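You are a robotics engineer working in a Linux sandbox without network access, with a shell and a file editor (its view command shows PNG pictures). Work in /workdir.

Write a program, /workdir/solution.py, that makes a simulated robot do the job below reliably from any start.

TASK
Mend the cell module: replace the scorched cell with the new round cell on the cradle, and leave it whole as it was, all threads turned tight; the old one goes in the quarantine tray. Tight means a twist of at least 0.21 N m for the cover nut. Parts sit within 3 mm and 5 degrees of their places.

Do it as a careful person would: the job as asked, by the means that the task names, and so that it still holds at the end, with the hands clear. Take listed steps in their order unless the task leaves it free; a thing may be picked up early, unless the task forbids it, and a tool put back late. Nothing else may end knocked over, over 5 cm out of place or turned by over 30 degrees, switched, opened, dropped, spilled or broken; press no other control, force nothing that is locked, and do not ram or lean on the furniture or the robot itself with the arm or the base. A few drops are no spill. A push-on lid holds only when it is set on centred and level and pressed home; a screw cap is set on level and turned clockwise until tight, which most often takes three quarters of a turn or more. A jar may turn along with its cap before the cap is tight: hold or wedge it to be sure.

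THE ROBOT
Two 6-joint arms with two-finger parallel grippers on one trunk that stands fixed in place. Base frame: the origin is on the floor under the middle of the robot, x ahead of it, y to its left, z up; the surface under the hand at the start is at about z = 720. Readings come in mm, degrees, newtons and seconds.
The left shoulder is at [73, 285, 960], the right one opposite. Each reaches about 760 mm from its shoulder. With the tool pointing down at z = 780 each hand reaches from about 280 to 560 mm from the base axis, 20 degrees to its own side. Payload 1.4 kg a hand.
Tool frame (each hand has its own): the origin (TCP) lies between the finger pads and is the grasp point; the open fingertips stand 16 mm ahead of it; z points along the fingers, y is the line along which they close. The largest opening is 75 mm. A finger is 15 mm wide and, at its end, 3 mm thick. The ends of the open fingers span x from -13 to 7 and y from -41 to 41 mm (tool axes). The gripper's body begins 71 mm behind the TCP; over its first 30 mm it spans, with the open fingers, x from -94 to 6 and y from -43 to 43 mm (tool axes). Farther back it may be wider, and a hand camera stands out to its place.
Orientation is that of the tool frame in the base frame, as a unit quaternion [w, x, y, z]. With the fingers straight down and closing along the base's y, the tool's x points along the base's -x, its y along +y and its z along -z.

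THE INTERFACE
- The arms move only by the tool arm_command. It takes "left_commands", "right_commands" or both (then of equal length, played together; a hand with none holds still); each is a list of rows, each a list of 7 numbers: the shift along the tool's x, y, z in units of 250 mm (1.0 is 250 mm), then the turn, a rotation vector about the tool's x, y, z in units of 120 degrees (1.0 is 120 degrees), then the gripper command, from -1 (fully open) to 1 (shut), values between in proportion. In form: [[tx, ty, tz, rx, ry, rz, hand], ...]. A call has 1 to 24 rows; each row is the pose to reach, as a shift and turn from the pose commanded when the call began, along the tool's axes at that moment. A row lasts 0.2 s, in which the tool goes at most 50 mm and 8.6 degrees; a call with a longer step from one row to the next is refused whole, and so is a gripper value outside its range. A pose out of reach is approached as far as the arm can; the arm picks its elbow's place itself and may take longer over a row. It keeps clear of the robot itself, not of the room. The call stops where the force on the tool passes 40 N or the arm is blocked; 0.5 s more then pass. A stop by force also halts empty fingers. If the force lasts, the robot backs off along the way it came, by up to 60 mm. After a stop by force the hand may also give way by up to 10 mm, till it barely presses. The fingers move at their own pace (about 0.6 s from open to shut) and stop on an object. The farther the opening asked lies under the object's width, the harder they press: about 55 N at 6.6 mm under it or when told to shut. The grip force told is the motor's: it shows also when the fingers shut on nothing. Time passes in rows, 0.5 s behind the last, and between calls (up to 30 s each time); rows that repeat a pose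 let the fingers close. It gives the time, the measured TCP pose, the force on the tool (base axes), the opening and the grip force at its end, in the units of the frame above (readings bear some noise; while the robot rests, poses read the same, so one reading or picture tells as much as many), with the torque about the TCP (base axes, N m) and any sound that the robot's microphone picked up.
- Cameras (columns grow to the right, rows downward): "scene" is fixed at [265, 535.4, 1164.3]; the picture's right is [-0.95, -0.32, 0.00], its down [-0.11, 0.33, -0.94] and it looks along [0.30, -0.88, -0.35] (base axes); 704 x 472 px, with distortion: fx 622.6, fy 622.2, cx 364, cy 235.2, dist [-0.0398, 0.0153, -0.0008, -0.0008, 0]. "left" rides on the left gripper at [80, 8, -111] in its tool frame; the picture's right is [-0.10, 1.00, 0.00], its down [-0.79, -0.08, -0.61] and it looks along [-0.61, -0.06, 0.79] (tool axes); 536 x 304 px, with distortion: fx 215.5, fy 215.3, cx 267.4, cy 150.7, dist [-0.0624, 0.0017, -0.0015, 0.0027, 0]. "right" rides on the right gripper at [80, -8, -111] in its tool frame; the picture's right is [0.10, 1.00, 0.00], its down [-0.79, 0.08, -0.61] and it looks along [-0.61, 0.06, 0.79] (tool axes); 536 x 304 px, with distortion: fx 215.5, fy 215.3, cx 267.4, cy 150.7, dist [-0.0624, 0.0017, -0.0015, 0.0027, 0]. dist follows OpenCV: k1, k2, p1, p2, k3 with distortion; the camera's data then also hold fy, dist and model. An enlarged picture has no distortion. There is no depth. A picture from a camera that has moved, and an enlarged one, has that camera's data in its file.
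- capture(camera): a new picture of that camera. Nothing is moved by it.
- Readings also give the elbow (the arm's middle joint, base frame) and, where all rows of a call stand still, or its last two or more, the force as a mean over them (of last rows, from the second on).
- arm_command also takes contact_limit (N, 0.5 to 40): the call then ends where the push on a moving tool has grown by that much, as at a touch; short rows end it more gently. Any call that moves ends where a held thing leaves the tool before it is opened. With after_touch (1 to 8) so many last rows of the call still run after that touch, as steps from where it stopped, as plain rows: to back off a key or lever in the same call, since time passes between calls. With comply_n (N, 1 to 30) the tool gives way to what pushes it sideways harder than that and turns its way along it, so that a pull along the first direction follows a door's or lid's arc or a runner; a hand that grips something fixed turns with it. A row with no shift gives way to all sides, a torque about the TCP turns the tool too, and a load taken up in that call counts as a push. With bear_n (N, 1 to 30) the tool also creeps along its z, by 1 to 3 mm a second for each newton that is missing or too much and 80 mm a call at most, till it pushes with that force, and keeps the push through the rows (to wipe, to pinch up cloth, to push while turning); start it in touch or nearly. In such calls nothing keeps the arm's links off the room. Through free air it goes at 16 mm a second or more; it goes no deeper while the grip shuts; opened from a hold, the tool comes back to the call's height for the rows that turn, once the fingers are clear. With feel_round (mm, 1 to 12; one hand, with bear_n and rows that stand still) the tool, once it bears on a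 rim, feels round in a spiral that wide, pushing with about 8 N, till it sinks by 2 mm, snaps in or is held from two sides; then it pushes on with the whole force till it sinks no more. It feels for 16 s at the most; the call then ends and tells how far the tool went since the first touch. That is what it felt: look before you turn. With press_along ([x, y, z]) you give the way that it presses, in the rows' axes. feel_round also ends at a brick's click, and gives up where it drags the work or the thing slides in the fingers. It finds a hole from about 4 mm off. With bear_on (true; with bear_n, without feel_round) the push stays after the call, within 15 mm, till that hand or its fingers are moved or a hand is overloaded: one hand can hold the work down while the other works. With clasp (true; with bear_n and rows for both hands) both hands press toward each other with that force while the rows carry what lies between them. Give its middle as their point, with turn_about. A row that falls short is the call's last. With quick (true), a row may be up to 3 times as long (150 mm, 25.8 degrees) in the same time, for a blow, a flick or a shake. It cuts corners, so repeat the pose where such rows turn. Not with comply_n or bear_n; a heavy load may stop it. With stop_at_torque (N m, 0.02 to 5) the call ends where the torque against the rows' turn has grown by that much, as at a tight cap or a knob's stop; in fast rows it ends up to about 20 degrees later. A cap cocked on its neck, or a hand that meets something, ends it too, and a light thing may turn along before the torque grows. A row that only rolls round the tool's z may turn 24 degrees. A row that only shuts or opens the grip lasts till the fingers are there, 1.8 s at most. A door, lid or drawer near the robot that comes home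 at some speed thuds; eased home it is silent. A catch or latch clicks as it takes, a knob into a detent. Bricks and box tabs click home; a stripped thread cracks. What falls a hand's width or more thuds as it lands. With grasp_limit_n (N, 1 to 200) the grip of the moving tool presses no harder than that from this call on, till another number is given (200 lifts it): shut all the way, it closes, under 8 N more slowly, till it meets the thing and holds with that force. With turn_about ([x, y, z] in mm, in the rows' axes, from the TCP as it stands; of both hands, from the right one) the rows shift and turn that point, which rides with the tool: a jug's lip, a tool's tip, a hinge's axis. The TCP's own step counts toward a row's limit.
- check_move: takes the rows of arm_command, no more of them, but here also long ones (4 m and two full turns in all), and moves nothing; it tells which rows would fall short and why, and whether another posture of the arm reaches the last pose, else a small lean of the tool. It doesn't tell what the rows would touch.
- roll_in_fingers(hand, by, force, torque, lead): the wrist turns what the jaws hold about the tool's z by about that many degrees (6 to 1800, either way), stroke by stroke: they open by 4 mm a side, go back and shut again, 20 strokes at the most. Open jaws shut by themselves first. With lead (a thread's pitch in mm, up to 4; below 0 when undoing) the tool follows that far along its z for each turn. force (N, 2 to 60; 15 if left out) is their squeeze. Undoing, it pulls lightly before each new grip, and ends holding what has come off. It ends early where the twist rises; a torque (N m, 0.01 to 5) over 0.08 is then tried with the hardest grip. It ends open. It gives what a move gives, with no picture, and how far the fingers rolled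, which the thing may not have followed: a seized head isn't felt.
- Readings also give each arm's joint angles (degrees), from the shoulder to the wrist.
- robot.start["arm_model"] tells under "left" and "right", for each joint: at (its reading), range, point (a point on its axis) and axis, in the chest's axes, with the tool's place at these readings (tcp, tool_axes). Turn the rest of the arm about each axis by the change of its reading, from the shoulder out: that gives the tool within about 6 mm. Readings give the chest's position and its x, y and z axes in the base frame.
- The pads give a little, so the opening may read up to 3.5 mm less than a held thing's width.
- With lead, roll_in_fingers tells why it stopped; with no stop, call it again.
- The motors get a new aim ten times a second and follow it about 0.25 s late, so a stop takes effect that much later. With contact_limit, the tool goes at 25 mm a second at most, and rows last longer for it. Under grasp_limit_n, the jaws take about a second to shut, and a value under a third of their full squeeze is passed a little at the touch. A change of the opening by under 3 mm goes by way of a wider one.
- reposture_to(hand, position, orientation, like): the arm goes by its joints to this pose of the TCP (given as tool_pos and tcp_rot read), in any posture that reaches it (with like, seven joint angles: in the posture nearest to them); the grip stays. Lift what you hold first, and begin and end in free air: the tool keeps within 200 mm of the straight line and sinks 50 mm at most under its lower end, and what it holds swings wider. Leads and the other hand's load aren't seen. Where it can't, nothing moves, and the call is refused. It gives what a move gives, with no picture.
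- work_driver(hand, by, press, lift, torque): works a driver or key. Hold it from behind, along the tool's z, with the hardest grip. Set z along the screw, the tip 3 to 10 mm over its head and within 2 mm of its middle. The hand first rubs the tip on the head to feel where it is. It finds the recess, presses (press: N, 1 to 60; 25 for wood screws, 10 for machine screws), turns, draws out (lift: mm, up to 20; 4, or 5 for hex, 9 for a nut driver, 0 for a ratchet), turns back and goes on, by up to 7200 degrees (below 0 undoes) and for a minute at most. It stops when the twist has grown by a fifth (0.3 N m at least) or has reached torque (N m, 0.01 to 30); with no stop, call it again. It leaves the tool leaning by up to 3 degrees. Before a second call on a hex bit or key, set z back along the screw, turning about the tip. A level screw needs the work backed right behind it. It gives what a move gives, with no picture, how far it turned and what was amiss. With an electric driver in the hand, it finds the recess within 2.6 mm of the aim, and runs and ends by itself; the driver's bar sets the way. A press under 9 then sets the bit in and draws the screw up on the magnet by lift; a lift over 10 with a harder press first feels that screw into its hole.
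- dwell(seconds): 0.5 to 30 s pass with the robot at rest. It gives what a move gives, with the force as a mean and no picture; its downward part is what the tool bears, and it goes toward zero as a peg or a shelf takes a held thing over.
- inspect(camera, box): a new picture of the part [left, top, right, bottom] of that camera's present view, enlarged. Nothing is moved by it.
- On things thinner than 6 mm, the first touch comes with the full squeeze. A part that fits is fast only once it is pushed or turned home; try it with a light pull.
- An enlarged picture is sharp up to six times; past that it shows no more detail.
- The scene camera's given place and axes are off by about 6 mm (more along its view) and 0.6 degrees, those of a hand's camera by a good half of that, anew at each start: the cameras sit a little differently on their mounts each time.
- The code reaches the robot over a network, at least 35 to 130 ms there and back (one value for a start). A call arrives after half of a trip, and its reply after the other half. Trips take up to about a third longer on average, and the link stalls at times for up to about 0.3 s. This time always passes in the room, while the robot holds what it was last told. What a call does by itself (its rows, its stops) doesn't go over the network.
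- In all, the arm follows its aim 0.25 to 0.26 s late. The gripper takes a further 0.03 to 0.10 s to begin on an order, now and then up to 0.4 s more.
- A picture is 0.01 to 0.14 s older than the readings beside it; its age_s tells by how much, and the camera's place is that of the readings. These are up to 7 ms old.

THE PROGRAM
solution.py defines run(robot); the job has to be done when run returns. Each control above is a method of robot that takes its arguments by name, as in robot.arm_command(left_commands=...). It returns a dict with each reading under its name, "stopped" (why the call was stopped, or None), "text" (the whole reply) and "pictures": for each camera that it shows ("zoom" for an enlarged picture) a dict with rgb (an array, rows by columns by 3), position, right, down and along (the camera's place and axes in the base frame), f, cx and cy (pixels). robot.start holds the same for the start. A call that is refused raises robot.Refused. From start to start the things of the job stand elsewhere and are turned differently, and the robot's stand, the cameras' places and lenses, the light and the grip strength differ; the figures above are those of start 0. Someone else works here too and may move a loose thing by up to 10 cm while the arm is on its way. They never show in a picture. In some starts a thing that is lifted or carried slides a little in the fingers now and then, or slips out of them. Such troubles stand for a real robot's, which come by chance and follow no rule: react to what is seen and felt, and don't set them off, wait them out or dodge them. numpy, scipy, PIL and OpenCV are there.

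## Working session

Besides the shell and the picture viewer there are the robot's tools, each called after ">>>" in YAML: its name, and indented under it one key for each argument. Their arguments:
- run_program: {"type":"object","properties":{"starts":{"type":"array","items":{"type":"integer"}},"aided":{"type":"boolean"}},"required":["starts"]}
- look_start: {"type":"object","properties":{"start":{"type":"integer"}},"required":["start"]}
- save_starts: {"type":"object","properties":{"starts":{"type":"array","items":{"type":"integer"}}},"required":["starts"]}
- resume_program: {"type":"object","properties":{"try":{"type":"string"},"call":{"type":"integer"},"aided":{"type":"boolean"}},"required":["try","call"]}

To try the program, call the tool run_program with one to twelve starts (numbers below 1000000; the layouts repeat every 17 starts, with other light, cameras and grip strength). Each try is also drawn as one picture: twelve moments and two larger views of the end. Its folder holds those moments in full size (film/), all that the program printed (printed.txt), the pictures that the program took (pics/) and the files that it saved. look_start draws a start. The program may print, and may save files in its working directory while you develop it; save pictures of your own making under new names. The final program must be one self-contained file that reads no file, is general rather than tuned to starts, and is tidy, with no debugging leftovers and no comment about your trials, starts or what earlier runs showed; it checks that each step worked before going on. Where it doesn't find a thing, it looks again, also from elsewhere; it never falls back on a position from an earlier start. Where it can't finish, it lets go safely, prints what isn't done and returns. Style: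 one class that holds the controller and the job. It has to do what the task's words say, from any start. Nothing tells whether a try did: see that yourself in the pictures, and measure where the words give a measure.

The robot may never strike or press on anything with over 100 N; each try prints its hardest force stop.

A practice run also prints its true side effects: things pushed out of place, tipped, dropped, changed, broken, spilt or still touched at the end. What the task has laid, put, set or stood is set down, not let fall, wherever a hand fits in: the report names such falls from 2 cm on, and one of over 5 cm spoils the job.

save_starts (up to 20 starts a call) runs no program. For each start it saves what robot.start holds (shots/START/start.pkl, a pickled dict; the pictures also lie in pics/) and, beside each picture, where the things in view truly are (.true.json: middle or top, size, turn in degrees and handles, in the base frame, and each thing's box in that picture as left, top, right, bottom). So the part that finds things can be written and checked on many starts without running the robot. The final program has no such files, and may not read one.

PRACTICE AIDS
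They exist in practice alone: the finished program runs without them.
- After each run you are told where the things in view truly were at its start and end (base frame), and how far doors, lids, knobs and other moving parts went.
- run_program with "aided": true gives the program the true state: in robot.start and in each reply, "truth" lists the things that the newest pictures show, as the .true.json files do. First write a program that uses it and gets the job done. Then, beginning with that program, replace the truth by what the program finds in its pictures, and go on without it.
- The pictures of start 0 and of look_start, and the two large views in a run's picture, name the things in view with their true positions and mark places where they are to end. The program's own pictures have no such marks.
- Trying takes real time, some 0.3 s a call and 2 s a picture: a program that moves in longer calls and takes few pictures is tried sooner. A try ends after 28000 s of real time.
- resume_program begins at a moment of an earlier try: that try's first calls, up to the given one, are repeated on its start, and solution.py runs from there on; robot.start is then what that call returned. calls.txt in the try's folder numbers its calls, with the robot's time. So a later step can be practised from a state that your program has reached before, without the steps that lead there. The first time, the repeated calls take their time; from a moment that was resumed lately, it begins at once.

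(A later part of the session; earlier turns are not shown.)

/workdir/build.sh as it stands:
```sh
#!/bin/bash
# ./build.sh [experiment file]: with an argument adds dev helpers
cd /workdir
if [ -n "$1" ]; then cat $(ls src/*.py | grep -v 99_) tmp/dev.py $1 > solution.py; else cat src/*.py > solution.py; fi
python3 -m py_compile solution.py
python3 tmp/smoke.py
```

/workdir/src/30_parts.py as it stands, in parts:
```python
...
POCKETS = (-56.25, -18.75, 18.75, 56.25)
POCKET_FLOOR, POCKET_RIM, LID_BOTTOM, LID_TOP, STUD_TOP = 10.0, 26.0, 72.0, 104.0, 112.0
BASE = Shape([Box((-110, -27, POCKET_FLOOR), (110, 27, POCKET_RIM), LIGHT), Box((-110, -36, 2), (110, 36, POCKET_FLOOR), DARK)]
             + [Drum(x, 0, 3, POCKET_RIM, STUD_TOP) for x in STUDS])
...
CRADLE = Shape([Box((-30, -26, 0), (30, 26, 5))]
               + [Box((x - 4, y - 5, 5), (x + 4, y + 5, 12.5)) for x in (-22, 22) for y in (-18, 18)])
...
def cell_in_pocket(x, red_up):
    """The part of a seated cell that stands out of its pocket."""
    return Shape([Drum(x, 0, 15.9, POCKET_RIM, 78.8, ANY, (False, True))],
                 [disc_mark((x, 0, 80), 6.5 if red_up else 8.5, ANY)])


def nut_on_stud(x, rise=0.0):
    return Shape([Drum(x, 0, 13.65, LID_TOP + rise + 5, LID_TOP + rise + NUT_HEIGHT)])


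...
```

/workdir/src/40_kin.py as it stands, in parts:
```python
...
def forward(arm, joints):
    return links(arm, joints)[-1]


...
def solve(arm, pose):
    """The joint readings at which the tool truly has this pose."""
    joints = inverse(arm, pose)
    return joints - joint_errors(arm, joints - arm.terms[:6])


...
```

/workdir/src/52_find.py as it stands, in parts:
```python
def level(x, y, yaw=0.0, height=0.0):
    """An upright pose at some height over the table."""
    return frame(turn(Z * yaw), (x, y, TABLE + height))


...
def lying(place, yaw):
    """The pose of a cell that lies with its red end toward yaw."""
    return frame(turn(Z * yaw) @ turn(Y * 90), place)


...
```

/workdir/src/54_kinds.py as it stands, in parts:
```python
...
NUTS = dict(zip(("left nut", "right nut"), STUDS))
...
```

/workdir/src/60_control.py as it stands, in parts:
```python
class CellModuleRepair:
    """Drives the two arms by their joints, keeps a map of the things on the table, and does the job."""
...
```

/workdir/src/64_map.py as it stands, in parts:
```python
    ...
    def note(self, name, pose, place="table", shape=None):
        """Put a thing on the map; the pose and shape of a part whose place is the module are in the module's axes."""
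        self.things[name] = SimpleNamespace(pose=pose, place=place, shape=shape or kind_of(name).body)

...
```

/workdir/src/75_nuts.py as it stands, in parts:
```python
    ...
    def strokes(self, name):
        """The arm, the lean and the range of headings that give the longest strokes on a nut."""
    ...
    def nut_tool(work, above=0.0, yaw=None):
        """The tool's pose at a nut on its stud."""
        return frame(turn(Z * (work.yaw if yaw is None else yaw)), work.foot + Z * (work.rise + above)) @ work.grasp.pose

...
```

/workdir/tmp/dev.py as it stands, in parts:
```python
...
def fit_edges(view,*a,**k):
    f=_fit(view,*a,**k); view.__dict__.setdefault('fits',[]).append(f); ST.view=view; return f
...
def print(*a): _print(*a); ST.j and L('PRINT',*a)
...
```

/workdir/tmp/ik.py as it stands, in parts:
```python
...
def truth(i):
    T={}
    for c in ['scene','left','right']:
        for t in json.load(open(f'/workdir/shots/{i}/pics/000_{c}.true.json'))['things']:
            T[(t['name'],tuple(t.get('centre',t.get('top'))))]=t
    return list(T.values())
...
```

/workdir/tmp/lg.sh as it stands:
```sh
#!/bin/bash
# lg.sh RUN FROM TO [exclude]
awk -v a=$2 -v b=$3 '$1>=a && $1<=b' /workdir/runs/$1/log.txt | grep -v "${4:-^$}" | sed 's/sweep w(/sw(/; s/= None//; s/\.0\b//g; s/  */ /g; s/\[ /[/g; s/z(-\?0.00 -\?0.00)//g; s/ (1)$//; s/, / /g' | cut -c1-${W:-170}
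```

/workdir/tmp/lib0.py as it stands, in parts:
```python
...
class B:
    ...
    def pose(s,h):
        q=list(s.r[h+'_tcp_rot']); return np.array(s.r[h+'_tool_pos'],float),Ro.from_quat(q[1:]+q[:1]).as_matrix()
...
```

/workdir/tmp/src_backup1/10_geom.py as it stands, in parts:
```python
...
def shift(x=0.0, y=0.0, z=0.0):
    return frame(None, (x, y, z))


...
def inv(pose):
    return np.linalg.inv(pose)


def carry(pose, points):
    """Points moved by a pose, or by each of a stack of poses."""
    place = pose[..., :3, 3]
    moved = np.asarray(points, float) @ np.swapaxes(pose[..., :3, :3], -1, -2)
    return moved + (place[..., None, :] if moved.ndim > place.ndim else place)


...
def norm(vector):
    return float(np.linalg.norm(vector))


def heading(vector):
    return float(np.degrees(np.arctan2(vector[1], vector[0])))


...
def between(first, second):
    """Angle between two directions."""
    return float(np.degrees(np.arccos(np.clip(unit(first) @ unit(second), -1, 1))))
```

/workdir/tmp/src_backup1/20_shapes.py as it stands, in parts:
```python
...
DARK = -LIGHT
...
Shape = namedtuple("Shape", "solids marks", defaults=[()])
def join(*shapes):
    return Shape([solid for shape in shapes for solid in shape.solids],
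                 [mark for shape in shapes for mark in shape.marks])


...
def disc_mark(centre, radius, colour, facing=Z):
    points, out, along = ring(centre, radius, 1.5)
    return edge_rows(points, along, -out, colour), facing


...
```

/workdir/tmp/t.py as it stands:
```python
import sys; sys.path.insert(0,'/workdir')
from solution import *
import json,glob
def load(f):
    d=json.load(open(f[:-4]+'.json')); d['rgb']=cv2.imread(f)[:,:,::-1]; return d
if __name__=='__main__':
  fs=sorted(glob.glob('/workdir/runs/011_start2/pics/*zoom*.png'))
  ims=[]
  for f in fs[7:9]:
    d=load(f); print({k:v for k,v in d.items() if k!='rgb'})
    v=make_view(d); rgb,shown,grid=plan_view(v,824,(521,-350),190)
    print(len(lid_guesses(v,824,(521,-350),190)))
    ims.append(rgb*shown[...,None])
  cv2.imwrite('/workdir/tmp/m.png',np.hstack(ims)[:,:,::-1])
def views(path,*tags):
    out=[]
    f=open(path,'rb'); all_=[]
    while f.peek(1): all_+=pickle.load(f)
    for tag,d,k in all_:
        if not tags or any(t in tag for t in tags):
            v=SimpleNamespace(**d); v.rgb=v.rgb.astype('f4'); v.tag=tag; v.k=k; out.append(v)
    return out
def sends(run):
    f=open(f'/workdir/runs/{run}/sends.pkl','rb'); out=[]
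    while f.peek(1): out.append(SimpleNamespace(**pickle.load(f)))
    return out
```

```bash
cd /workdir; ls runs/037_start14 runs/037_start14/pics runs/037_start14/film | tr '\n' ' '; cat tmp/mont.py
```

```text
runs/037_start14: calls.txt film film.png log.txt pics printed.txt sends.pkl solution.py v297_lid.jpg v306_held.jpg v308_held.jpg v309_module.jpg v311_held.jpg v325_held.jpg v339_held.jpg v361_held.jpg v371_held.jpg v388_held.jpg v410_held.jpg views.pkl  runs/037_start14/film: 00_0s.png 01_27s.png 02_72s.png 03_97s.png 04_130s.png 05_199s.png 06_251s.png 07_350s.png 08_438s.png 09_549s.png 10_765s.png 11_838s.png  runs/037_start14/pics: 338_zoom.json 338_zoom.png 342_zoom.json 342_zoom.png 352_zoom.json 352_zoom.png 354_zoom.json 354_zoom.png 355_zoom.json 355_zoom.png 357_zoom.json 357_zoom.png 358_zoom.json 358_zoom.png 364_zoom.json 364_zoom.png 367_zoom.json 367_zoom.png 369_zoom.json 369_zoom.png 372_zoom.json 372_zoom.png 373_zoom.json 373_zoom.png 379_zoom.json 379_zoom.png 381_zoom.json 381_zoom.png 383_zoom.json 383_zoom.png 386_zoom.json 386_zoom.png 387_zoom.json 387_zoom.png 402_zoom.json 402_zoom.png 404_zoom.json 404_zoom.png 406_zoom.json 406_zoom.png 409_zoom.json 409_zoom.png 410_zoom.json 410_zoom.png 412_zoom.json 412_zoom.png 415_zoom.json 415_zoom.png 417_zoom.json 417_zoom.png 420_zoom.json 420_zoom.png 421_zoom.json 421_zoom.png 430_zoom.json 430_zoom.png 432_zoom.json 432_zoom.png 434_zoom.json 434_zoom.png 437_zoom.json 437_zoom.png 438_zoom.json 438_zoom.png 452_zoom.json 452_zoom.png 455_zoom.json 455_zoom.png 457_zoom.json 457_zoom.png 460_zoom.json 460_zoom.png 461_zoom.json 461_zoom.png 475_zoom.json 475_zoom.png 477_zoom.json 477_zoom.png 479_zoom.json 479_zoom.png import sys, cv2, numpy as np
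out=sys.argv[1]; cols=int(sys.argv[2]); fs=sys.argv[3:]
ims=[cv2.imread(f) for f in fs]
h=max(i.shape[0] for i in ims); w=max(i.shape[1] for i in ims)
rows=(len(ims)+cols-1)//cols
M=np.zeros((rows*h,cols*w,3),np.uint8)
for k,i in enumerate(ims):
    i=i.copy(); cv2.putText(i,fs[k].split('/')[-1][:-4],(5,15),0,0.5,(0,0,255),1)
    M[k//cols*h:k//cols*h+i.shape[0],k%cols*w:k%cols*w+i.shape[1]]=i
cv2.imwrite(out,M)
```

View /workdir/runs/036_start14/v297_lid.jpg

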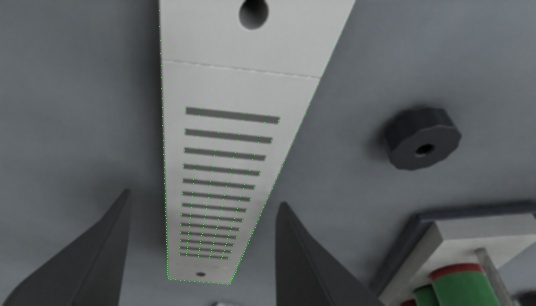

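```bash
cd /workdir; ./build.sh; cat tmp/smoke.py; ls shots | tr '\n' ' '; sed -n 1,40p tmp/t7.py
```

```text
smoke ok at reposture_to
import pickle,runpy,os,sys,ast,builtins,re
os.makedirs('/tmp/smoke',exist_ok=True); os.chdir('/tmp/smoke')
class R:
    start=pickle.load(open('/workdir/shots/0/start.pkl','rb'))
    class Refused(Exception): pass
    def __getattr__(s,n): print('smoke ok at',n); os._exit(0) if not sys.stdout.flush() else 0
g=runpy.run_path('/workdir/solution.py')
src=open('/workdir/solution.py').read(); tree=ast.parse(src)
stored={n.id for n in ast.walk(tree) if isinstance(n,ast.Name) and isinstance(n.ctx,ast.Store)}|{a.arg for n in ast.walk(tree) if isinstance(n,ast.arguments) for a in n.args+n.kwonlyargs+[x for x in (n.vararg,n.kwarg) if x]}|{n.name for n in ast.walk(tree) if isinstance(n,(ast.FunctionDef,ast.ExceptHandler,ast.ClassDef))}
bad={n.id for n in ast.walk(tree) if isinstance(n,ast.Name)}-stored-set(g)-set(dir(builtins))
attrs={n.attr for n in ast.walk(tree) if isinstance(n,ast.Attribute) and isinstance(n.value,ast.Name) and n.value.id=='self' and isinstance(n.ctx,ast.Load)}
setat={n.attr for n in ast.walk(tree) if isinstance(n,ast.Attribute) and isinstance(n.ctx,ast.Store)}
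bad|=attrs-setat-set(dir(g['CellModuleRepair']))
if bad: print('UNDEFINED',bad)
g['run'](R())
0 1 10 11 12 13 14 15 16 2 3 4 5 6 7 8 9 from t import *
from ik import truth
import time
def fake(s):
    j=CellModuleRepair(SimpleNamespace(start=pickle.load(open(f'/workdir/shots/{s}/start.pkl','rb'))))
    T={ (t['name'] if t['name']!='round cell' or t['tilt']==90 else 'x'):t for t in truth(s)}
    c=T['module cover']; M=level(*c['centre'][:2],c['yaw']); j.note('module',M,shape=WHOLE)
    if s in (14,12,6,9,0,13):
        V=views(f'/workdir/runs/022_start{s}/views.pkl','wide'); j.things['module'].pose=M=V[0].k['M']
        j.camera=lambda a,v:v.pose
        j.map_table([(None,v) for v in V])
    else:
        g=np.zeros((261,261),'u1'); g[20:240,74:170]=1
        j.table=SimpleNamespace(corner=np.array([-50,-650,720.]),depth=5*cv2.distanceTransform(g,cv2.DIST_L2,5))
        c=T.get('quarantine tray',dict(centre=[620,200],yaw=90)); j.note('tray',level(*c['centre'][:2],c['yaw']))
        c=T['round cell']; j.note('new cell',lying(c['centre'],c['yaw']-90),'cradle'); j.note('cradle',level(*c['centre'][:2],c['yaw']-90),shape=CRADLE)
    return j,M
LID_GRASPS=lid_grasps(); CELL_GRASPS=cell_grasps()
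def desc(j,name,p):
    out=''
    for w,a,b in p.legs[::-1]:
        G=LID_GRASPS if name=='lid' else CELL_GRASPS
        g=G[w%len(G)]; out+=" %s%s"%("LR"[w//len(G)],"end" if g.width==70 else "%.0f"%np.degrees(np.arctan2(g.pose[0,2],g.pose[2,2])))
    return out+' end %s z%.0f'%(p.end[:2,3].round(),p.end[2,2])
if __name__=='__main__':
  for s in map(int,sys.argv[1:]):
    j,M=fake(s); t0=time.time(); o=f'{s:2d}'
    for n in NUTS: j.refit(n)
    def tryplan(name,*a,**k):
        global o
        try:
            p=j.plan(name,*a,**k); o+=' |'+desc(j,name,p)+' c%.0f'%j.best_tool(p.arm,name,j.things[name].pose,p.grasp)[0]; return p
        except Trouble as e: o+=' | FAIL '+name
    j.refit('lid'); j.note('lid',M,'module'); p=tryplan('lid',j.rests('lid',M[:3,3]),LID_GRASPS)
    if p: j.note('lid',p.end)
    j.refit(POCKETS[1]); seat=M@standing((POCKETS[1],0,45),False); j.note('old cell',seat,'module')
    tr=j.things['tray'].pose
    goals=[(tr@standing((x,y,39),up),np.hypot(x,2*y)/15) for x in (-30,0,30) for y in(-14,0,14) for up in (0,1)]
    tryplan('old cell',goals,CELL_GRASPS); del j.things['old cell']
    tryplan('new cell',[(seat,0)],CELL_GRASPS,steepest=20)
```

```bash
cd /workdir/tmp; cat > fk.py <<'E'
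from t import *
from ik import truth
def fake(s):
    j=CellModuleRepair(SimpleNamespace(start=pickle.load(open(f'/workdir/shots/{s}/start.pkl','rb'))))
    T={ (t['name'] if t['name']!='round cell' or t['tilt']==90 else 'x'):t for t in truth(s)}
    c=T['module cover']; M=level(*c['centre'][:2],c['yaw']); j.note('module',M,shape=join(BASE,*(cell_in_pocket(x,True) for x in POCKETS)))
    j.note('lid',np.eye(4),'module')
    for n,x in NUTS.items(): j.note(n,shift(x,0,LID_TOP),'module',nut_on_stud(x))
    g=np.zeros((261,261),'u1'); g[20:240,74:170]=1
    j.table=SimpleNamespace(corner=np.array([-50,-650,720.]),depth=5*cv2.distanceTransform(g,cv2.DIST_L2,5))
    c=T.get('quarantine tray',dict(centre=[620,200],yaw=90)); j.note('tray',level(*c['centre'][:2],c['yaw']))
    c=T['round cell']; j.note('new cell',lying(c['centre'],c['yaw']-90),'cradle'); j.note('cradle',level(*c['centre'][:2],c['yaw']-90),shape=CRADLE)
    return j,M
E
cat > t20.py <<'E'
from fk import *
for s in range(17):
    j,M=fake(s); o='%2d M(%.0f %.0f y%.0f)'%(s,*M[:2,3],heading(M[:3,0]))
    for n in NUTS:
        w=j.strokes(n); ys=np.linspace(w.low,w.high,7)
        q=solve(w.arm,np.array([j.nut_tool(w,15,y) for y in ys]))
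        o+=' | %s r%.0f lean %.0f range %.0f J3 %.0f/%.0f/%.0f'%(w.arm.name[0],norm((w.foot-w.arm.root)[:2]),between(w.grasp.pose[:3,2],-Z),w.high-w.low,*q[[0,3,6],2])
    print(o)
E
python3 t20.py
```

```text
Traceback (most recent call last):
  File "/workdir/tmp/t20.py", line 3, in <module>
    j,M=fake(s); o='%2d M(%.0f %.0f y%.0f)'%(s,*M[:2,3],heading(M[:3,0]))
        ~~~~^^^
  File "/workdir/tmp/fk.py", line 4, in fake
    j=CellModuleRepair(SimpleNamespace(start=pickle.load(open(f'/workdir/shots/{s}/start.pkl','rb'))))
                                             ^^^^^^
NameError: name 'pickle' is not defined. Did you forget to import 'pickle'?
```

```bash
cd /workdir/tmp; sed -i 's/^import json,glob/import json,glob,pickle\nnp.set_printoptions(precision=2,suppress=True,linewidth=170)/' t.py; python3 t20.py
```

```text
 0 M(480 -216 y-123) | r r498 lean 8 range 180 J3 42/36/42 | r r369 lean 8 range 215 J3 100/97/100
 1 M(529 -126 y-72) | r r513 lean 18 range 150 J3 36/58/36 | r r505 lean 18 range 160 J3 41/62/41
 2 M(518 -346 y-101) | r r478 lean 8 range 215 J3 57/52/57 | r r461 lean 8 range 215 J3 66/62/66
 3 M(493 -118 y-108) | r r536 lean 30 range 140 J3 31/73/31 | r r415 lean 8 range 215 J3 85/82/85
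 4 M(495 -180 y-110) | r r512 lean 24 range 160 J3 38/72/38 | r r404 lean 8 range 215 J3 88/86/89
 5 M(491 -26 y-94) | l r496 lean 8 range 200 J3 45/39/45 | r r461 lean 8 range 215 J3 66/62/66
 6 M(553 195 y-99) | l r508 lean 18 range 160 J3 38/61/38 | l r518 lean 24 range 150 J3 37/69/37
 7 M(551 154 y-128) | l r553 lean 36 range 130 J3 32/77/32 | l r486 lean 8 range 215 J3 52/47/53
 8 M(517 73 y-67) | l r443 lean 8 range 215 J3 74/70/74 | r r571 lean 36 range 110 J3 35/70/35
 9 M(480 -45 y-86) | l r484 lean 8 range 215 J3 54/48/54 | r r456 lean 8 range 215 J3 68/64/68
10 M(520 -217 y-64) | r r451 lean 8 range 215 J3 70/67/71 | r r501 lean 18 range 170 J3 41/64/41
11 M(502 111 y-73) | l r426 lean 8 range 215 J3 81/77/81 | l r546 lean 36 range 130 J3 40/80/40
12 M(472 72 y-98) | l r446 lean 8 range 215 J3 73/69/73 | r r487 lean 8 range 215 J3 52/46/52
13 M(489 62 y-84) | l r443 lean 8 range 215 J3 74/70/74 | r r514 lean 18 range 150 J3 35/57/35
14 M(462 -28 y-94) | l r471 lean 8 range 215 J3 61/57/61 | r r434 lean 8 range 215 J3 78/74/78
15 M(504 50 y-70) | l r442 lean 8 range 215 J3 74/71/74 | r r543 lean 30 range 130 J3 32/70/32
16 M(457 121 y-48) | l r351 lean 8 range 215 J3 105/102/105 | l r523 lean 30 range 150 J3 37/79/37
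```

```bash
cd /workdir/runs/036_start14; python3 ../../tmp/mont.py ../../tmp/m.png 2 v455_module.jpg v599_module.jpg v274_module.jpg v273_held.jpg
```

```text
(no output)
```

View /workdir/tmp/m.png

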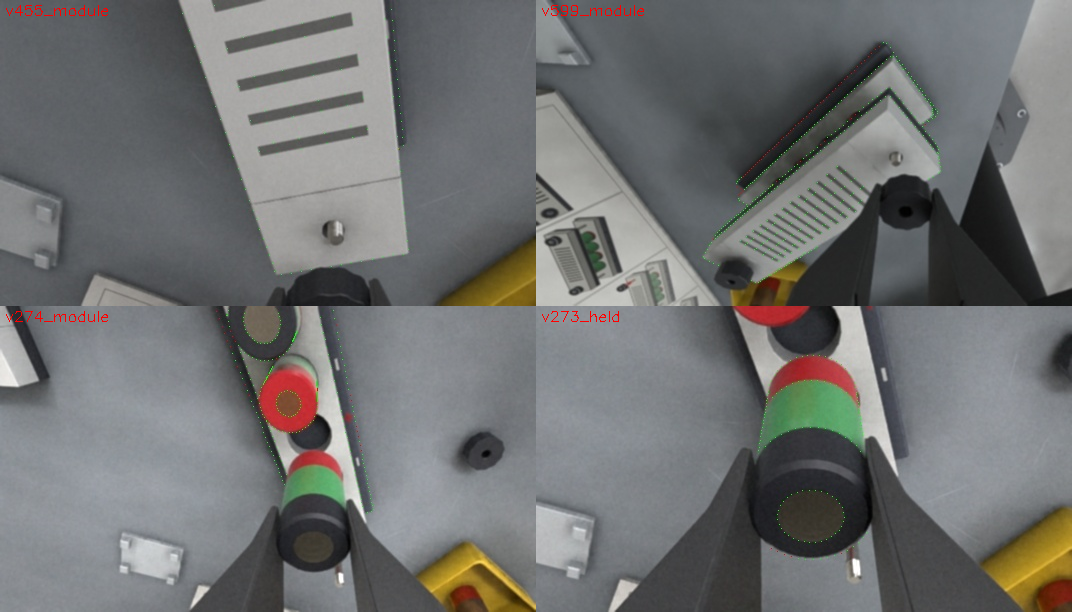

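```bash
cd /workdir; for s in 0 2 8 14; do grep -h "slide\|comes_off" runs/036_start$s/log.txt | sed 's/.*slide . = True err\[ *[-0-9.]* *[-0-9.]* *\([-0-9.]*\) *\].*/\1/; s/.*comes_off w(\(.\) \([0-9]*\) .* r\([0-9.]*\)) = \(.\).*/<\1\2 r\3 \4>/' | tr '\n' ' '; echo; done; W=150 tmp/lg.sh 036_start14 652 750 "settle\|close\|examine" | sed 's/M\[.*y\(-[0-9.]*\) N.*/y\1/' | awk 'NR%2==0' | cut -c1-130 | head -40
```

```text
-15.3 111 270s  slide R 5 = True err[0.2 0.6 0.3] F[15.  5.  1.] (1) <R8 r5.97 F> 1. <R8 r6.57 T> -15. 179 419s  slide R 5 = True err[-0.9 -0.2 -0.5] F[ 2. -1.  4.] (1) <R8 r5.97 F> -1.3 <R8 r6.57 T> -9.9 -10.2 441 823s   slide R 5 = True err[-2.8  1.4  1.2] F[14.  4.  1.] (1) <R7 r5.40 F> -12.1 507 966s   slide R 5 = True err[-3.1  0.   0.5] F[0. 1. 5.] (1) <R8 r5.40 F> 
-10.3 -14.1 107 232s  slide R 5 = True err[-4.1  3.   0.6] F[ 3. -0.  2.] (1) <R8 r5.97 F> -0.5 <R8 r6.57 T> -10.6 -11.8 176 393s  slide R 5 = True err[-2.9 -0.3  0.3] F[ 4. -2.  6.] (1) <R8 r5.97 F> 0.4 <R8 r6.57 T> -10.7 -13.4 411 766s   slide R 5 = True err[-3.3  0.2  1.4] F[12.  1.  4.] (1) <R8 r5.40 F> -12.1 489 926s   slide R 5 = True err[-0.9  0.6  0.6] F[1. 1. 3.] (1) <R7 r5.40 F> 
-13.6 96 271s  slide L 5 = True err[ 0.2  0.8 -0.4] F[ 9. -3.  4.] (1) <L8 r5.97 F> -2.2 <L8 r6.57 T> -14.8 195 478s  slide R 5 = True err[-3.2 -2.6  0.6] F[16.  6.  2.] (1) <R36 r5.67 F> -14.6 200 488s  slide R 5 = True err[-0.3 -0.1  0.4] F[15.  6.  1.] (1) <R36 r6.00 F> -0.5 <R36 r6.33 T> -14.4 419 836s   slide L 5 = True err[-0.4 -0.1  0.5] F[-6.  4.  2.] (1) <L7 r5.40 F> 0.4 <R35 r5.67 T> 
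-12.7 103 267s  slide L 5 = True err[-0.5 -0.2  0.8] F[ 6. -6.  6.] (1) <L8 r5.97 F> -1.4 <L8 r6.57 T> -11.3 167 419s  slide R 5 = True err[-1.7 -0.3 -0.7] F[-0. -0.  5.] (1) <R8 r5.97 F> -0.7 <R8 r6.57 T> -10.8 -13.3 469 931s   slide L 5 = True err[-6.8  4.9  1.4] F[ 5. -3.  7.] (1) <L6 r5.40 F> -12.6 614 1162s   slide R 5 = True err[-2.9 -1.4 -0.4] F[0. 2. 5.] (1) <R7 r5.40 F> 
652 1264s tighten> right nut 0.2
657 1274s sw(R 8 -80..135 r0.50) 135 42 err[-1.8 -2.9 0.4] J3 83 F[4. 3. -2.] Mz -0.09 y-91
661 1279s sw(R 8 -80..135 r0.49) 130 err[0.9 1. -0.9] J3 83 F[1. 1. 5.] Mz 0.12 y-91
663 1283s sw(R 8 -80..135 r0.44) 112.7 err[0.3 0.4 -1.1] J3 82 F[-8. -3. 2.] Mz 0.07 y-91
665 1288s sw(R 8 -80..135 r0.33) 72.7 err[0.1 -0.6 -1.3] J3 81 F[-7. -4. 2.] Mz 0.13 y-91
667 1292s sw(R 8 -80..135 r0.24) 41.1 err[-0.5 -0.6 -1.2] J3 80 F[-8. -4. 3.] Mz 0.16 y-91
669 1296s sw(R 8 -80..135 r0.17) 14.5 err[-0.3 -0.4 -1.3] J3 80 F[-2. -0. 6.] Mz 0.15 y-91
671 1300s sw(R 8 -80..135 r0.09) -13.1 err[0.3 -0.1 -1. ] J3 80 F[6. 2. 4.] Mz 0.11 y-91
673 1304s sw(R 8 -80..135 r-0.01) -47.7 err[0.5 0. -0.3] J3 81 F[5. 2. 0.] Mz 0.22 y-91
675 1308s sw(R 8 -80..135 r-0.06) -65.3 err[0.3 0.6 -0.2] J3 82 F[9. 4. 1.] Mz 0.25 y-91
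677 1311s sw(R 8 -80..135 r-0.08) -73.9 err[0. 0.5 -0.8] J3 82 F[4. 1. 5.] Mz 0.32 y-91
680 1316s ===== 11 tightening the left nut
680 1316s strokes left nut = w(L 8 -136..79 r0.15) (0)
689 1335s sw(L 8 -136..79 r0.14) 76.6 err[0.7 -0.6 -1. ] J3 72 F[-1. 0. 4.] Mz 0.10 y-91
691 1338s sw(L 8 -136..79 r0.13) 71.6 err[0.7 -0.6 -1.1] J3 72 F[-3. 0. 4.] Mz 0.10 y-91
693 1342s sw(L 8 -136..79 r0.02) 31.6 err[-0.4 -1.1 -0.8] J3 70 F[-8. 4. 1.] Mz 0.10 y-91
695 1347s sw(L 8 -136..79 r-0.09) -8.4 err[0. -1. -1.2] J3 68 F[-9. 8. -1.] Mz 0.10 y-91
697 1352s sw(L 8 -136..79 r-0.20) -48.4 err[-0.4 -0.8 -2.6] J3 68 F[8. -4. 6.] Mz 0.10 y-91
699 1357s sw(L 8 -136..79 r-0.32) -88.4 err[0.4 -0.8 -1.3] J3 70 F[5. -1. -1.] Mz 0.19 y-91
701 1362s sw(L 8 -136..79 r-0.43) -128.4 err[0.1 -0.7 -1.1] J3 72 F[9. -5. 2.] Mz 0.17 y-91
709 1376s sw(L 8 -136..79 r-0.45) 79.1 42 err[-2.7 -0.4 -1.7] J3 72 F[7. -5. -1.] Mz -0.06 y-91
714 1382s sw(L 8 -136..79 r-0.46) 74.1 err[-0.1 -0.4 -0.3] J3 71 F[2. -0. 7.] Mz 0.19 y-91
716 1386s sw(L 8 -136..79 r-0.52) 51.6 err[0.1 -0.5 1.4] J3 70 F[-11. 6. 2.] Mz 0.22 y-91
718 1391s sw(L 8 -136..79 r-0.62) 16 err[-0.8 -1.6 1.6] J3 69 F[-12. 6. 1.] Mz 0.32 y-91
720 1394s sw(L 8 -136..79 r-0.68) -4.2 err[-1.1 -1.3 1.6] J3 69 F[-4. 2. 3.] Mz 0.43 y-91
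722 1397s sw(L 8 -136..79 r-0.70) -10.8 err[-1.1 -1.3 1.7] J3 69 F[4. -3. 7.] Mz 0.49 y-91
725 1402s ===== 12 tightening the right nut
725 1402s strokes right nut = w(R 8 -80..135 r-0.09) (0)
744 1431s MOVED module base [452. -24. 776. -92. 0.] -> [456. -24. 777. -91. 2.]
745 1432s sw(R 8 -80..135 r-0.10) 130 err[3.7 -0.2 -4.8] J3 86 F[-7. -6. -0.] Mz 0.79 y-91
747 1436s look_over_module>
750 1439s confirm R lid [0.94 318] module<449.1 -25.7 720 h-91.3 >
```

```bash
cd /workdir; W=200 tmp/lg.sh 036_start14 725 747; for s in 0 2; do awk '/===== 12/,/===== 13/' runs/036_start$s/log.txt | grep "sweep\|MOVED" | sed 's/.* = None//; s/ M\[.*//' | cut -c1-90; done;  tail -12 runs/036_start14/printed.txt | cut -c1-400
```

```text
725 1402s ===== 12 tightening the right nut
725 1402s tighten> right nut 0.3
725 1402s strokes right nut = w(R 8 -80..135 r-0.09) (0)
729 1412s examine R module = <447 -26.9 719.5 h-91.3 z(0.01 0.00)> [0.92 448] T[454 -24 776] y-91 t0
731 1417s sw(R 8 -80..135 r-0.09) 135 42 err[-1.1 -2.3 0.3] J3 86 F[4. 3. -2.] Mz -0.10 M[454 -24 776] y-91 N[452 -118 833] y80
742 1428s settle R err[-1.6 -1. -3.4] [3.7 -8.4 2. ] (11)
743 1429s close R right nut G(172 w27) gap 28.1 54
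744 1431s MOVED module base [452. -24. 776. -92. 0.] -> [456. -24. 777. -91. 2.]
744 1431s sw(R 8 -80..135 r-0.10) 132.5 err[4. -0. -4.8] J3 86 F[-9. -4. -0.] Mz 0.51 M[456 -24 777] y-91 N[456 -118 834] y80
745 1432s sw(R 8 -80..135 r-0.10) 130 err[3.7 -0.2 -4.8] J3 86 F[-7. -6. -0.] Mz 0.79 M[456 -24 777] y-91 N[456 -118 834] y79
747 1436s ===== 13 checking the job
747 1436s look_over_module>
 err[-2.1 -1.7 -0.8] J3 104 F[ 6. -0. -1.] Mz -0.09
 err[-0.   1.7 -1.2] J3 104 F[ 2. -0.  7.] Mz 0.46
 err[-0.1  1.6 -1.2] J3 104 F[-1. -1.  6.] Mz 0.48
 err[-2.3 -1.6 -1.8] J3 71 F[ 6. -2. -1.] Mz -0.09
 err[ 1.3 -0.9  2.1] J3 70 F[2. 0. 5.] Mz 0.44
 err[ 1.4 -0.4  1.9] J3 71 F[ 2. -1.  6.] Mz 0.52
 err[ 1.6 -0.7  1.8] J3 71 F[-1. -1.  7.] Mz 0.52
Trouble with putting the lid back: the lid does not go home
Trouble with putting the lid back: the lid does not go home
done to 14 call 761 t 1458.3
```

```bash
cd /workdir/tmp; cat > t21.py <<'E'
from t import *
S=sends('036_start14')
arms={n:SimpleNamespace(side=s,root=np.array([73,285*s,960.])) for n,s in (('left',1),('right',-1))}
for s in S:
    if 731<=s.call<=743 or 470<=s.call<=486:
        a=arms[s.arm]; print(s.call,s.by[-1][:6],'aim-b',(s.aims[-1]-s.before).round(1),'got',(s.after-s.before).round(1),'q',s.after.round(0),'p',forward(a,s.after)[:3,3].round(0))
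E
python3 t21.py | sed 's/  */ /g; s/\[ /[/g; s/\. / /g'; W=120 ../tmp/lg.sh 036_start14 470 580 "close\|sweep"
```

```text
470 follow aim-b [-3.9 -1.2 0.7 -0.6 14.6 211.3] got [-4.1 0.8 -0.2 0.4 15.2 210.2] q [29 48 65 70 98 106.] p [473 47 852.]
471 settle aim-b [0.9 1.7 -2.2 -0.7 0 0.8] got [0.5 0.4 -0.9 0.6 0.2 0.4] q [29 48 64 70 99 106.] p [472 43 852.]
472 settle aim-b [0 1.6 -2 -0.8 -0.7 0.7] got [0 0.4 -0.5 0.5 -0.1 0 ] q [29 48 64 71 98 106.] p [472 43 852.]
473 settle aim-b [0 0 -1.7 -1.1 0 0.8] got [-0.1 0 -0.4 0.4 0.1 0.3] q [29 48 64 71 99 107.] p [473 44 853.]
474 settle aim-b [0 1.7 -2 -1.1 0 0 ] got [-0.1 0.4 -0.4 0.4 0 -0.1] q [29 49 63 71 99 106.] p [473 45 852.]
475 settle aim-b [0 0 -1.7 -1.4 0 0 ] got [0.1 -0.1 -0.6 0.6 0.1 0 ] q [29 49 63 72 99 106.] p [473 44 855.]
476 settle aim-b [0 2 -2.1 -1.5 0 0 ] got [0 0.7 -1.1 1 -0.1 0 ] q [29 50 62 73 99 106.] p [473 44 855.]
477 settle aim-b [0 1.9 -2 -1.7 0 0 ] got [0 0.1 -0.2 0.2 0 0 ] q [29 50 61 73 99 106.] p [473 44 855.]
478 settle aim-b [0 2 -2.1 -1.8 0 0 ] got [0 0.4 -0.6 0.5 0 -0.1] q [29 50 61 74 99 106.] p [473 44 854.]
479 settle aim-b [0 2 -2.1 -2 0 0 ] got [0 0.1 -0.1 0 0 0 ] q [29 50 61 74 99 106.] p [473 44 854.]
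480 settle aim-b [0 2.1 -2.2 -2.1 0 0 ] got [0 0.5 -0.8 0.7 0 0 ] q [29 51 60 74 99 106.] p [473 44 853.]
481 grip aim-b [0 1.6 -1.4 -2.8 0 0 ] got [-0.1 0 -0.1 1 -0.3 -0.2] q [29 51 60 75 98 106.] p [469 46 854.]
482 follow aim-b [4.3 -4.7 6.4 -7.6 -15.2 -211.6] got [4.4 -3.6 6.1 -6.9 -15.1 -210.4] q [33 47 66 68 83 -104.] p [476 47 856.]
483 follow aim-b [-4.5 -1.3 0.6 -0.1 14.6 211.2] got [-4.6 0.7 -0.1 0.7 15.3 210.3] q [29 48 66 69 98 106.] p [473 47 850.]
484 settle aim-b [0.8 1.6 -2.1 -0.7 0 0.7] got [0.4 0.1 -0.1 0 0.2 0.4] q [29 48 66 69 99 106.] p [472 44 850.]
485 settle aim-b [0 0 -2.1 -0.9 -0.7 0.6] got [0 0 -0.2 0.2 -0.1 0 ] q [29 48 65 69 99 106.] p [472 44 851.]
486 settle aim-b [0 0 -2 -1.1 0 0.8] got [-0.1 0 -0.3 0.2 0 0 ] q [29 48 65 70 99 106.] p [473 44 852.]
731 follow aim-b [2.1 -2.5 0.9 12.3 -6.9 -104.3] got [2.2 -2.7 3.3 9.5 -6.6 -105.5] q [28 36 86 57 82 -111.] p [465 -100 849.]
732 settle aim-b [0 1.8 -1.6 -0.6 -0.8 1.4] got [0 0.1 0.3 -2.1 -0.1 -0.3] q [28 36 86 55 82 -112.] p [471 -96 848.]
733 settle aim-b [0 -2.3 1.6 0.5 -0.7 1.8] got [0 -2.8 4 -1.7 0 0 ] q [28 33 90 54 82 -112.] p [462 -101 851.]
734 settle aim-b [0 2.2 -2.1 -0.5 -0.9 1.8] got [0 0.1 0.1 -2 0 0 ] q [28 34 90 52 82 -112.] p [469 -97 851.]
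735 settle aim-b [0 0 1 0.2 -1 2 ] got [-0.1 -0.7 2.7 -2.2 -0.1 0 ] q [28 33 93 49 82 -112.] p [465 -100 844.]
736 settle aim-b [0 -2 -1.3 0.4 -1 2.1] got [0 -2.3 1 -1.4 -0.2 0 ] q [28 30 94 48 82 -112.] p [468 -97 857.]
737 settle aim-b [0 2.4 -1.3 0.6 0 2.3] got [0 0.1 0.7 -1.2 0.2 0 ] q [28 31 95 47 82 -112.] p [469 -98 854.]
738 settle aim-b [0 1.9 -1.2 0.8 -1.1 2.5] got [0 0 0.5 -1 -0.1 0 ] q [28 31 95 46 82 -112.] p [470 -97 852.]
739 settle aim-b [0 1.6 1.1 1.1 -1 2.7] got [0 -0.2 1.9 -1 -0.1 0 ] q [28 30 97 45 82 -112.] p [464 -100 845.]
740 settle aim-b [0 0 -1.8 1.1 -1 2.8] got [0.1 -0.5 0.5 -0.6 0 0.1] q [28 30 98 44 82 -112.] p [464 -99 847.]
741 settle aim-b [0 0 -1.7 1.2 0 2.8] got [0 0 0 -0.3 0.1 0 ] q [28 30 98 44 82 -112.] p [465 -98 847.]
742 settle aim-b [0 0 -1.8 1.5 0 3 ] got [0 0 0 0 0 0.] q [28 30 98 44 82 -112.] p [465 -98 847.]
743 grip aim-b [-0 -0 -1.8 1.5 0 3 ] got [0 -0.1 0.1 -0.4 0 0 ] q [28 30 98 43 82 -112.] p [467 -98 848.]
480 946s settle L err[-3.3 3.3 0.4] [2. 3.3 0.1] (10)
492 965s settle L err[-3.7 2.8 0.4] [1.6 2.6 -0.1] (9)
506 986s settle L err[-3.9 2.4 1.1] [2.1 3.5 -0.1] (11)
519 1007s settle L err[-3.5 3.3 0.3] [1.6 2.5 -0.1] (10)
531 1026s settle L err[-3.5 2.3 0.4] [1.3 2. -0. ] (9)
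543 1045s settle L err[-3.5 2.4 0.5] [1. 2. 0.1] (9)
554 1063s settle L err[-3.7 1.6 0.1] [1.3 2.5 0. ] (8)
565 1081s settle L err[-2.6 2.7 0. ] [1. 1.3 -0.2] (8)
576 1099s settle L err[-3.4 1.4 0.7] [1. 1.5 0.3] (8)
580 1107s ===== 9 putting the right nut back
580 1107s strokes right nut = w(R 8 -80..135 r6.00) (0)
580 1107s start_nut> w(R 8 -80..135 r6.00)
580 1107s plan right nut [1] [5] = plan R G(172 w27) <444.5 -123.5 830 h0 > final True legs 1 (0)
580 1107s take> R right nut G(172 w27)
```

```bash
cd /workdir/tmp; cat > t21.py <<'E'
from t import *
S=sends('036_start14')
for s in S:
    if 726<=s.call<=746 : print(s.call,s.by[-1][:6],len(s.aims),'aim',s.aims[-1].round(1),'q',s.after.round(1),'F',s.F.round(0),'M',s.M)
E
python3 t21.py | sed 's/  */ /g; s/\[ /[/g; s/\. / /g'; sed -n '728,735p' ../runs/036_start14/calls.txt | cut -c1-250
```

```text
726 grip 1 aim [-20.9 -12.9 107 64 75.8 -32.9] q [-22.7 -12.3 108.1 61.5 73.8 -35.9] F [2 -1 0.] M [-0.05 0.01 -0.04]
727 follow 19 aim [-21.1 -12.4 106.6 64.7 77.4 -33.1] q [-20.8 -11.4 105.4 64.6 77.7 -32.9] F [5 1 4.] M [0.09 -0.03 0.08]
728 follow 17 aim [25.9 39.1 74.3 56.4 89.6 -3.3] q [25.8 35.4 79.4 53.5 89.3 -6.2] F [-9 -5 -1.] M [0.02 0.12 0.12]
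730 follow 6 aim [25.2 41.4 80 49.7 88.3 -3.3] q [25.6 38.8 82.8 47.8 89.1 -5.8] F [-4 -2 2.] M [-0.13 0.05 0.07]
731 follow 11 aim [27.7 36.3 83.7 60.1 82.2 -110.1] q [27.8 36.1 86.1 57.3 82.5 -111.3] F [4 3 -2.] M [0.11 0 -0.1 ]
732 settle 2 aim [27.8 37.9 84.5 56.7 81.7 -109.9] q [27.8 36.2 86.4 55.2 82.4 -111.6] F [4 2 2.] M [-0.05 0.09 -0.1 ]
733 settle 2 aim [27.8 33.9 88 55.7 81.7 -109.8] q [27.8 33.4 90.4 53.5 82.4 -111.6] F [7 3 -0.] M [-0.09 0.05 -0.06]
734 settle 2 aim [27.8 35.6 88.3 53 81.5 -109.8] q [27.8 33.5 90.5 51.5 82.4 -111.6] F [-0 0 2.] M [-0.06 0.02 -0.05]
735 settle 2 aim [27.8 33.5 91.5 51.7 81.4 -109.6] q [27.7 32.8 93.2 49.3 82.3 -111.6] F [7 3 2.] M [-0.09 0.09 -0.11]
736 settle 2 aim [27.7 30.8 91.9 49.7 81.3 -109.5] q [27.7 30.5 94.2 47.9 82.1 -111.6] F [7 3 -1.] M [-0.11 0.06 -0.05]
737 settle 2 aim [27.7 32.9 92.9 48.5 82.1 -109.3] q [27.7 30.6 94.9 46.7 82.3 -111.6] F [1 1 2.] M [0.01 0.11 -0.04]
738 settle 2 aim [27.7 32.5 93.7 47.5 81.2 -109.1] q [27.7 30.6 95.4 45.7 82.2 -111.6] F [2 1 2.] M [-0.08 0.05 -0.03]
739 settle 2 aim [27.7 32.2 96.5 46.8 81.2 -108.9] q [27.7 30.4 97.3 44.7 82.1 -111.6] F [6 3 5.] M [-0.12 0.19 -0.04]
740 settle 2 aim [27.7 30.4 95.5 45.8 81.1 -108.8] q [27.8 29.9 97.8 44.1 82.1 -111.5] F [8 4 -1.] M [-0.09 0.03 0.01]
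741 settle 2 aim [27.8 29.9 96.1 45.3 82.1 -108.7] q [27.8 29.9 97.8 43.8 82.2 -111.5] F [7 3 -1.] M [-0.02 0.11 0.05]
742 settle 2 aim [27.8 29.9 96 45.3 82.2 -108.5] q [27.8 29.9 97.8 43.8 82.2 -111.5] F [6 3 -2.] M [-0.02 0.07 0.08]
743 grip 1 aim [27.8 29.9 96 45.3 82.2 -108.5] q [27.8 29.8 97.9 43.4 82.2 -111.5] F [8 5 0.] M [-0.35 0.42 0.04]
744 follow 4 aim [27.3 39.8 82.4 58.2 80.9 -106.3] q [27.7 36.8 86.1 55.5 82.5 -111 ] F [-9 -4 -0.] M [0.08 -0.4 0.51]
745 follow 4 aim [27.4 39.9 82.3 57.9 80.9 -103.8] q [27.7 36.9 86 55.5 82.4 -110.3] F [-7 -6 -0.] M [-0.1 -0.31 0.79]
746 grip 1 aim [27.4 39.9 82.3 57.9 80.9 -103.8] q [27.7 37.1 85.9 55.6 82.1 -106.4] F [-5 -3 0.] M [-0.07 0.04 0.07]
728 1411.6 s arm_command
729 1411.7 s inspect
730 1413.6 s arm_command
731 1416.6 s arm_command
732 1417.8 s arm_command
733 1418.8 s arm_command
734 1419.8 s arm_command
735 1420.9 s arm_command
```

```bash
cd /workdir/tmp; cat > t21.py <<'E'
from t import *
S=sends('036_start14')
for s in S:
    if 676<=s.call<=726 and s.arm=='right': print(s.call,s.by[-2:],len(s.aims),'aim',s.aims[-1].round(1),'q',s.after.round(1),'F',s.F.round(0),'M',s.M,s.t)
for st in (0,2,8,14):
  S=sends('036_start%d'%st)
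  print(st,[(s.call,s.arm[0],s.by[-2][:4],int(np.abs(s.aims[-1]-s.after).argmax())+1,round(float(np.abs(s.aims[-1]-s.after).max()),1)) for s in S if np.abs(s.aims[-1]-s.after)[[0,4,5]].max()>1.8 and s.by[-2] in('travel',)])
E
python3 t21.py | sed 's/  */ /g; s/\[ /[/g; s/\. / /g'
```

```text
676 ['sweep', 'follow'] 4 aim [23 39.5 83.7 57.2 96.7 90.7] q [23 38.4 82.5 57.2 97.2 89.1] F [2 0 5.] M [-0.12 0.29 0.24] 1309.3
677 ['sweep', 'follow'] 5 aim [22.8 39 83.9 57.8 97.3 95.6] q [22.9 38.4 82.5 57.9 97.3 93.2] F [4 1 5.] M [-0.18 0.29 0.32] 1310.9
678 ['sweep', 'follow'] 4 aim [23.1 39.3 84 58 96.6 98.6] q [23 38.4 82.5 58.2 97.1 96.2] F [4 1 6.] M [-0.13 0.16 0.34] 1312.3
679 ['leave_nut', 'grip'] 1 aim [23.1 39.3 84 58 96.6 98.6] q [23 38.3 82.5 58.3 97.2 96.2] F [1 0 1.] M [0.02 0.01 0.03] 1313.8
680 ['slide', 'follow'] 6 aim [22.8 34.6 76.7 66 97 98.6] q [23 33.7 81.3 61.8 97.3 96.1] F [0 0 -3.] M [0.03 -0.04 0.03] 1315.6
682 ['travel', 'follow'] 21 aim [-20.9 -12.9 107 64 75.8 -32.9] q [-22.3 -11.8 107.4 61.3 74 -35.7] F [6 -0 3.] M [-0.1 -0.04 -0.11] 1321.6
726 ['come_to_nut', 'grip'] 1 aim [-20.9 -12.9 107 64 75.8 -32.9] q [-22.7 -12.3 108.1 61.5 73.8 -35.9] F [2 -1 0.] M [-0.05 0.01 -0.04] 1402.9
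0 [(274, 'r', 'trav', 5, 2.2)]
2 [(353, 'r', 'trav', 5, 2.1)]
8 []
14 [(248, 'l', 'trav', 5, 2.4), (682, 'r', 'trav', 6, 2.8), (728, 'r', 'trav', 3, 5.1), (748, 'r', 'trav', 3, 5.4), (754, 'r', 'trav', 6, 4.2)]
```

```bash
cd /workdir
cat > tmp/t22.py <<'E'
from t import *
v=views('/workdir/runs/036_start14/views.pkl','274 module')[0]
P=v.k['pose']
for r in (16,16.5,17,17.5,18):
    sh=Shape([],[disc_mark((-18.75,0,26),r,DARK)])
    f=fit_edges(v,join(BASE,sh),P,(5,5,6,.01,.01,3),3,[(cell_in_pocket(x,True),P) for x in (-56.25,18.75,56.25)],(-18.75,0,26))
    g=fit_edges(v,sh,f.pose,(2,2,.01,.01,.01,.01),2,[(cell_in_pocket(x,True),P) for x in (-56.25,18.75,56.25)],(-18.75,0,26))
    print(r,f.support,f.count,g.support,g.count,carry(inv(f.pose)@g.pose,(-18.75,0,26)))
E
cd tmp; python3 t22.py
```

```text
16 0.7584541062801933 157 0.6666666666666666 32 [-18.59  -0.18  26.  ]
16.5 0.7416267942583732 155 0.7551020408163265 37 [-18.72   0.2   26.  ]
17 0.7729468599033816 160 0.76 38 [-18.79   0.28  26.  ]
17.5 0.714975845410628 148 0.5098039215686274 26 [-18.75   0.15  26.  ]
18 0.6844660194174758 141 0.46153846153846156 24 [-18.74   0.09  26.  ]
```

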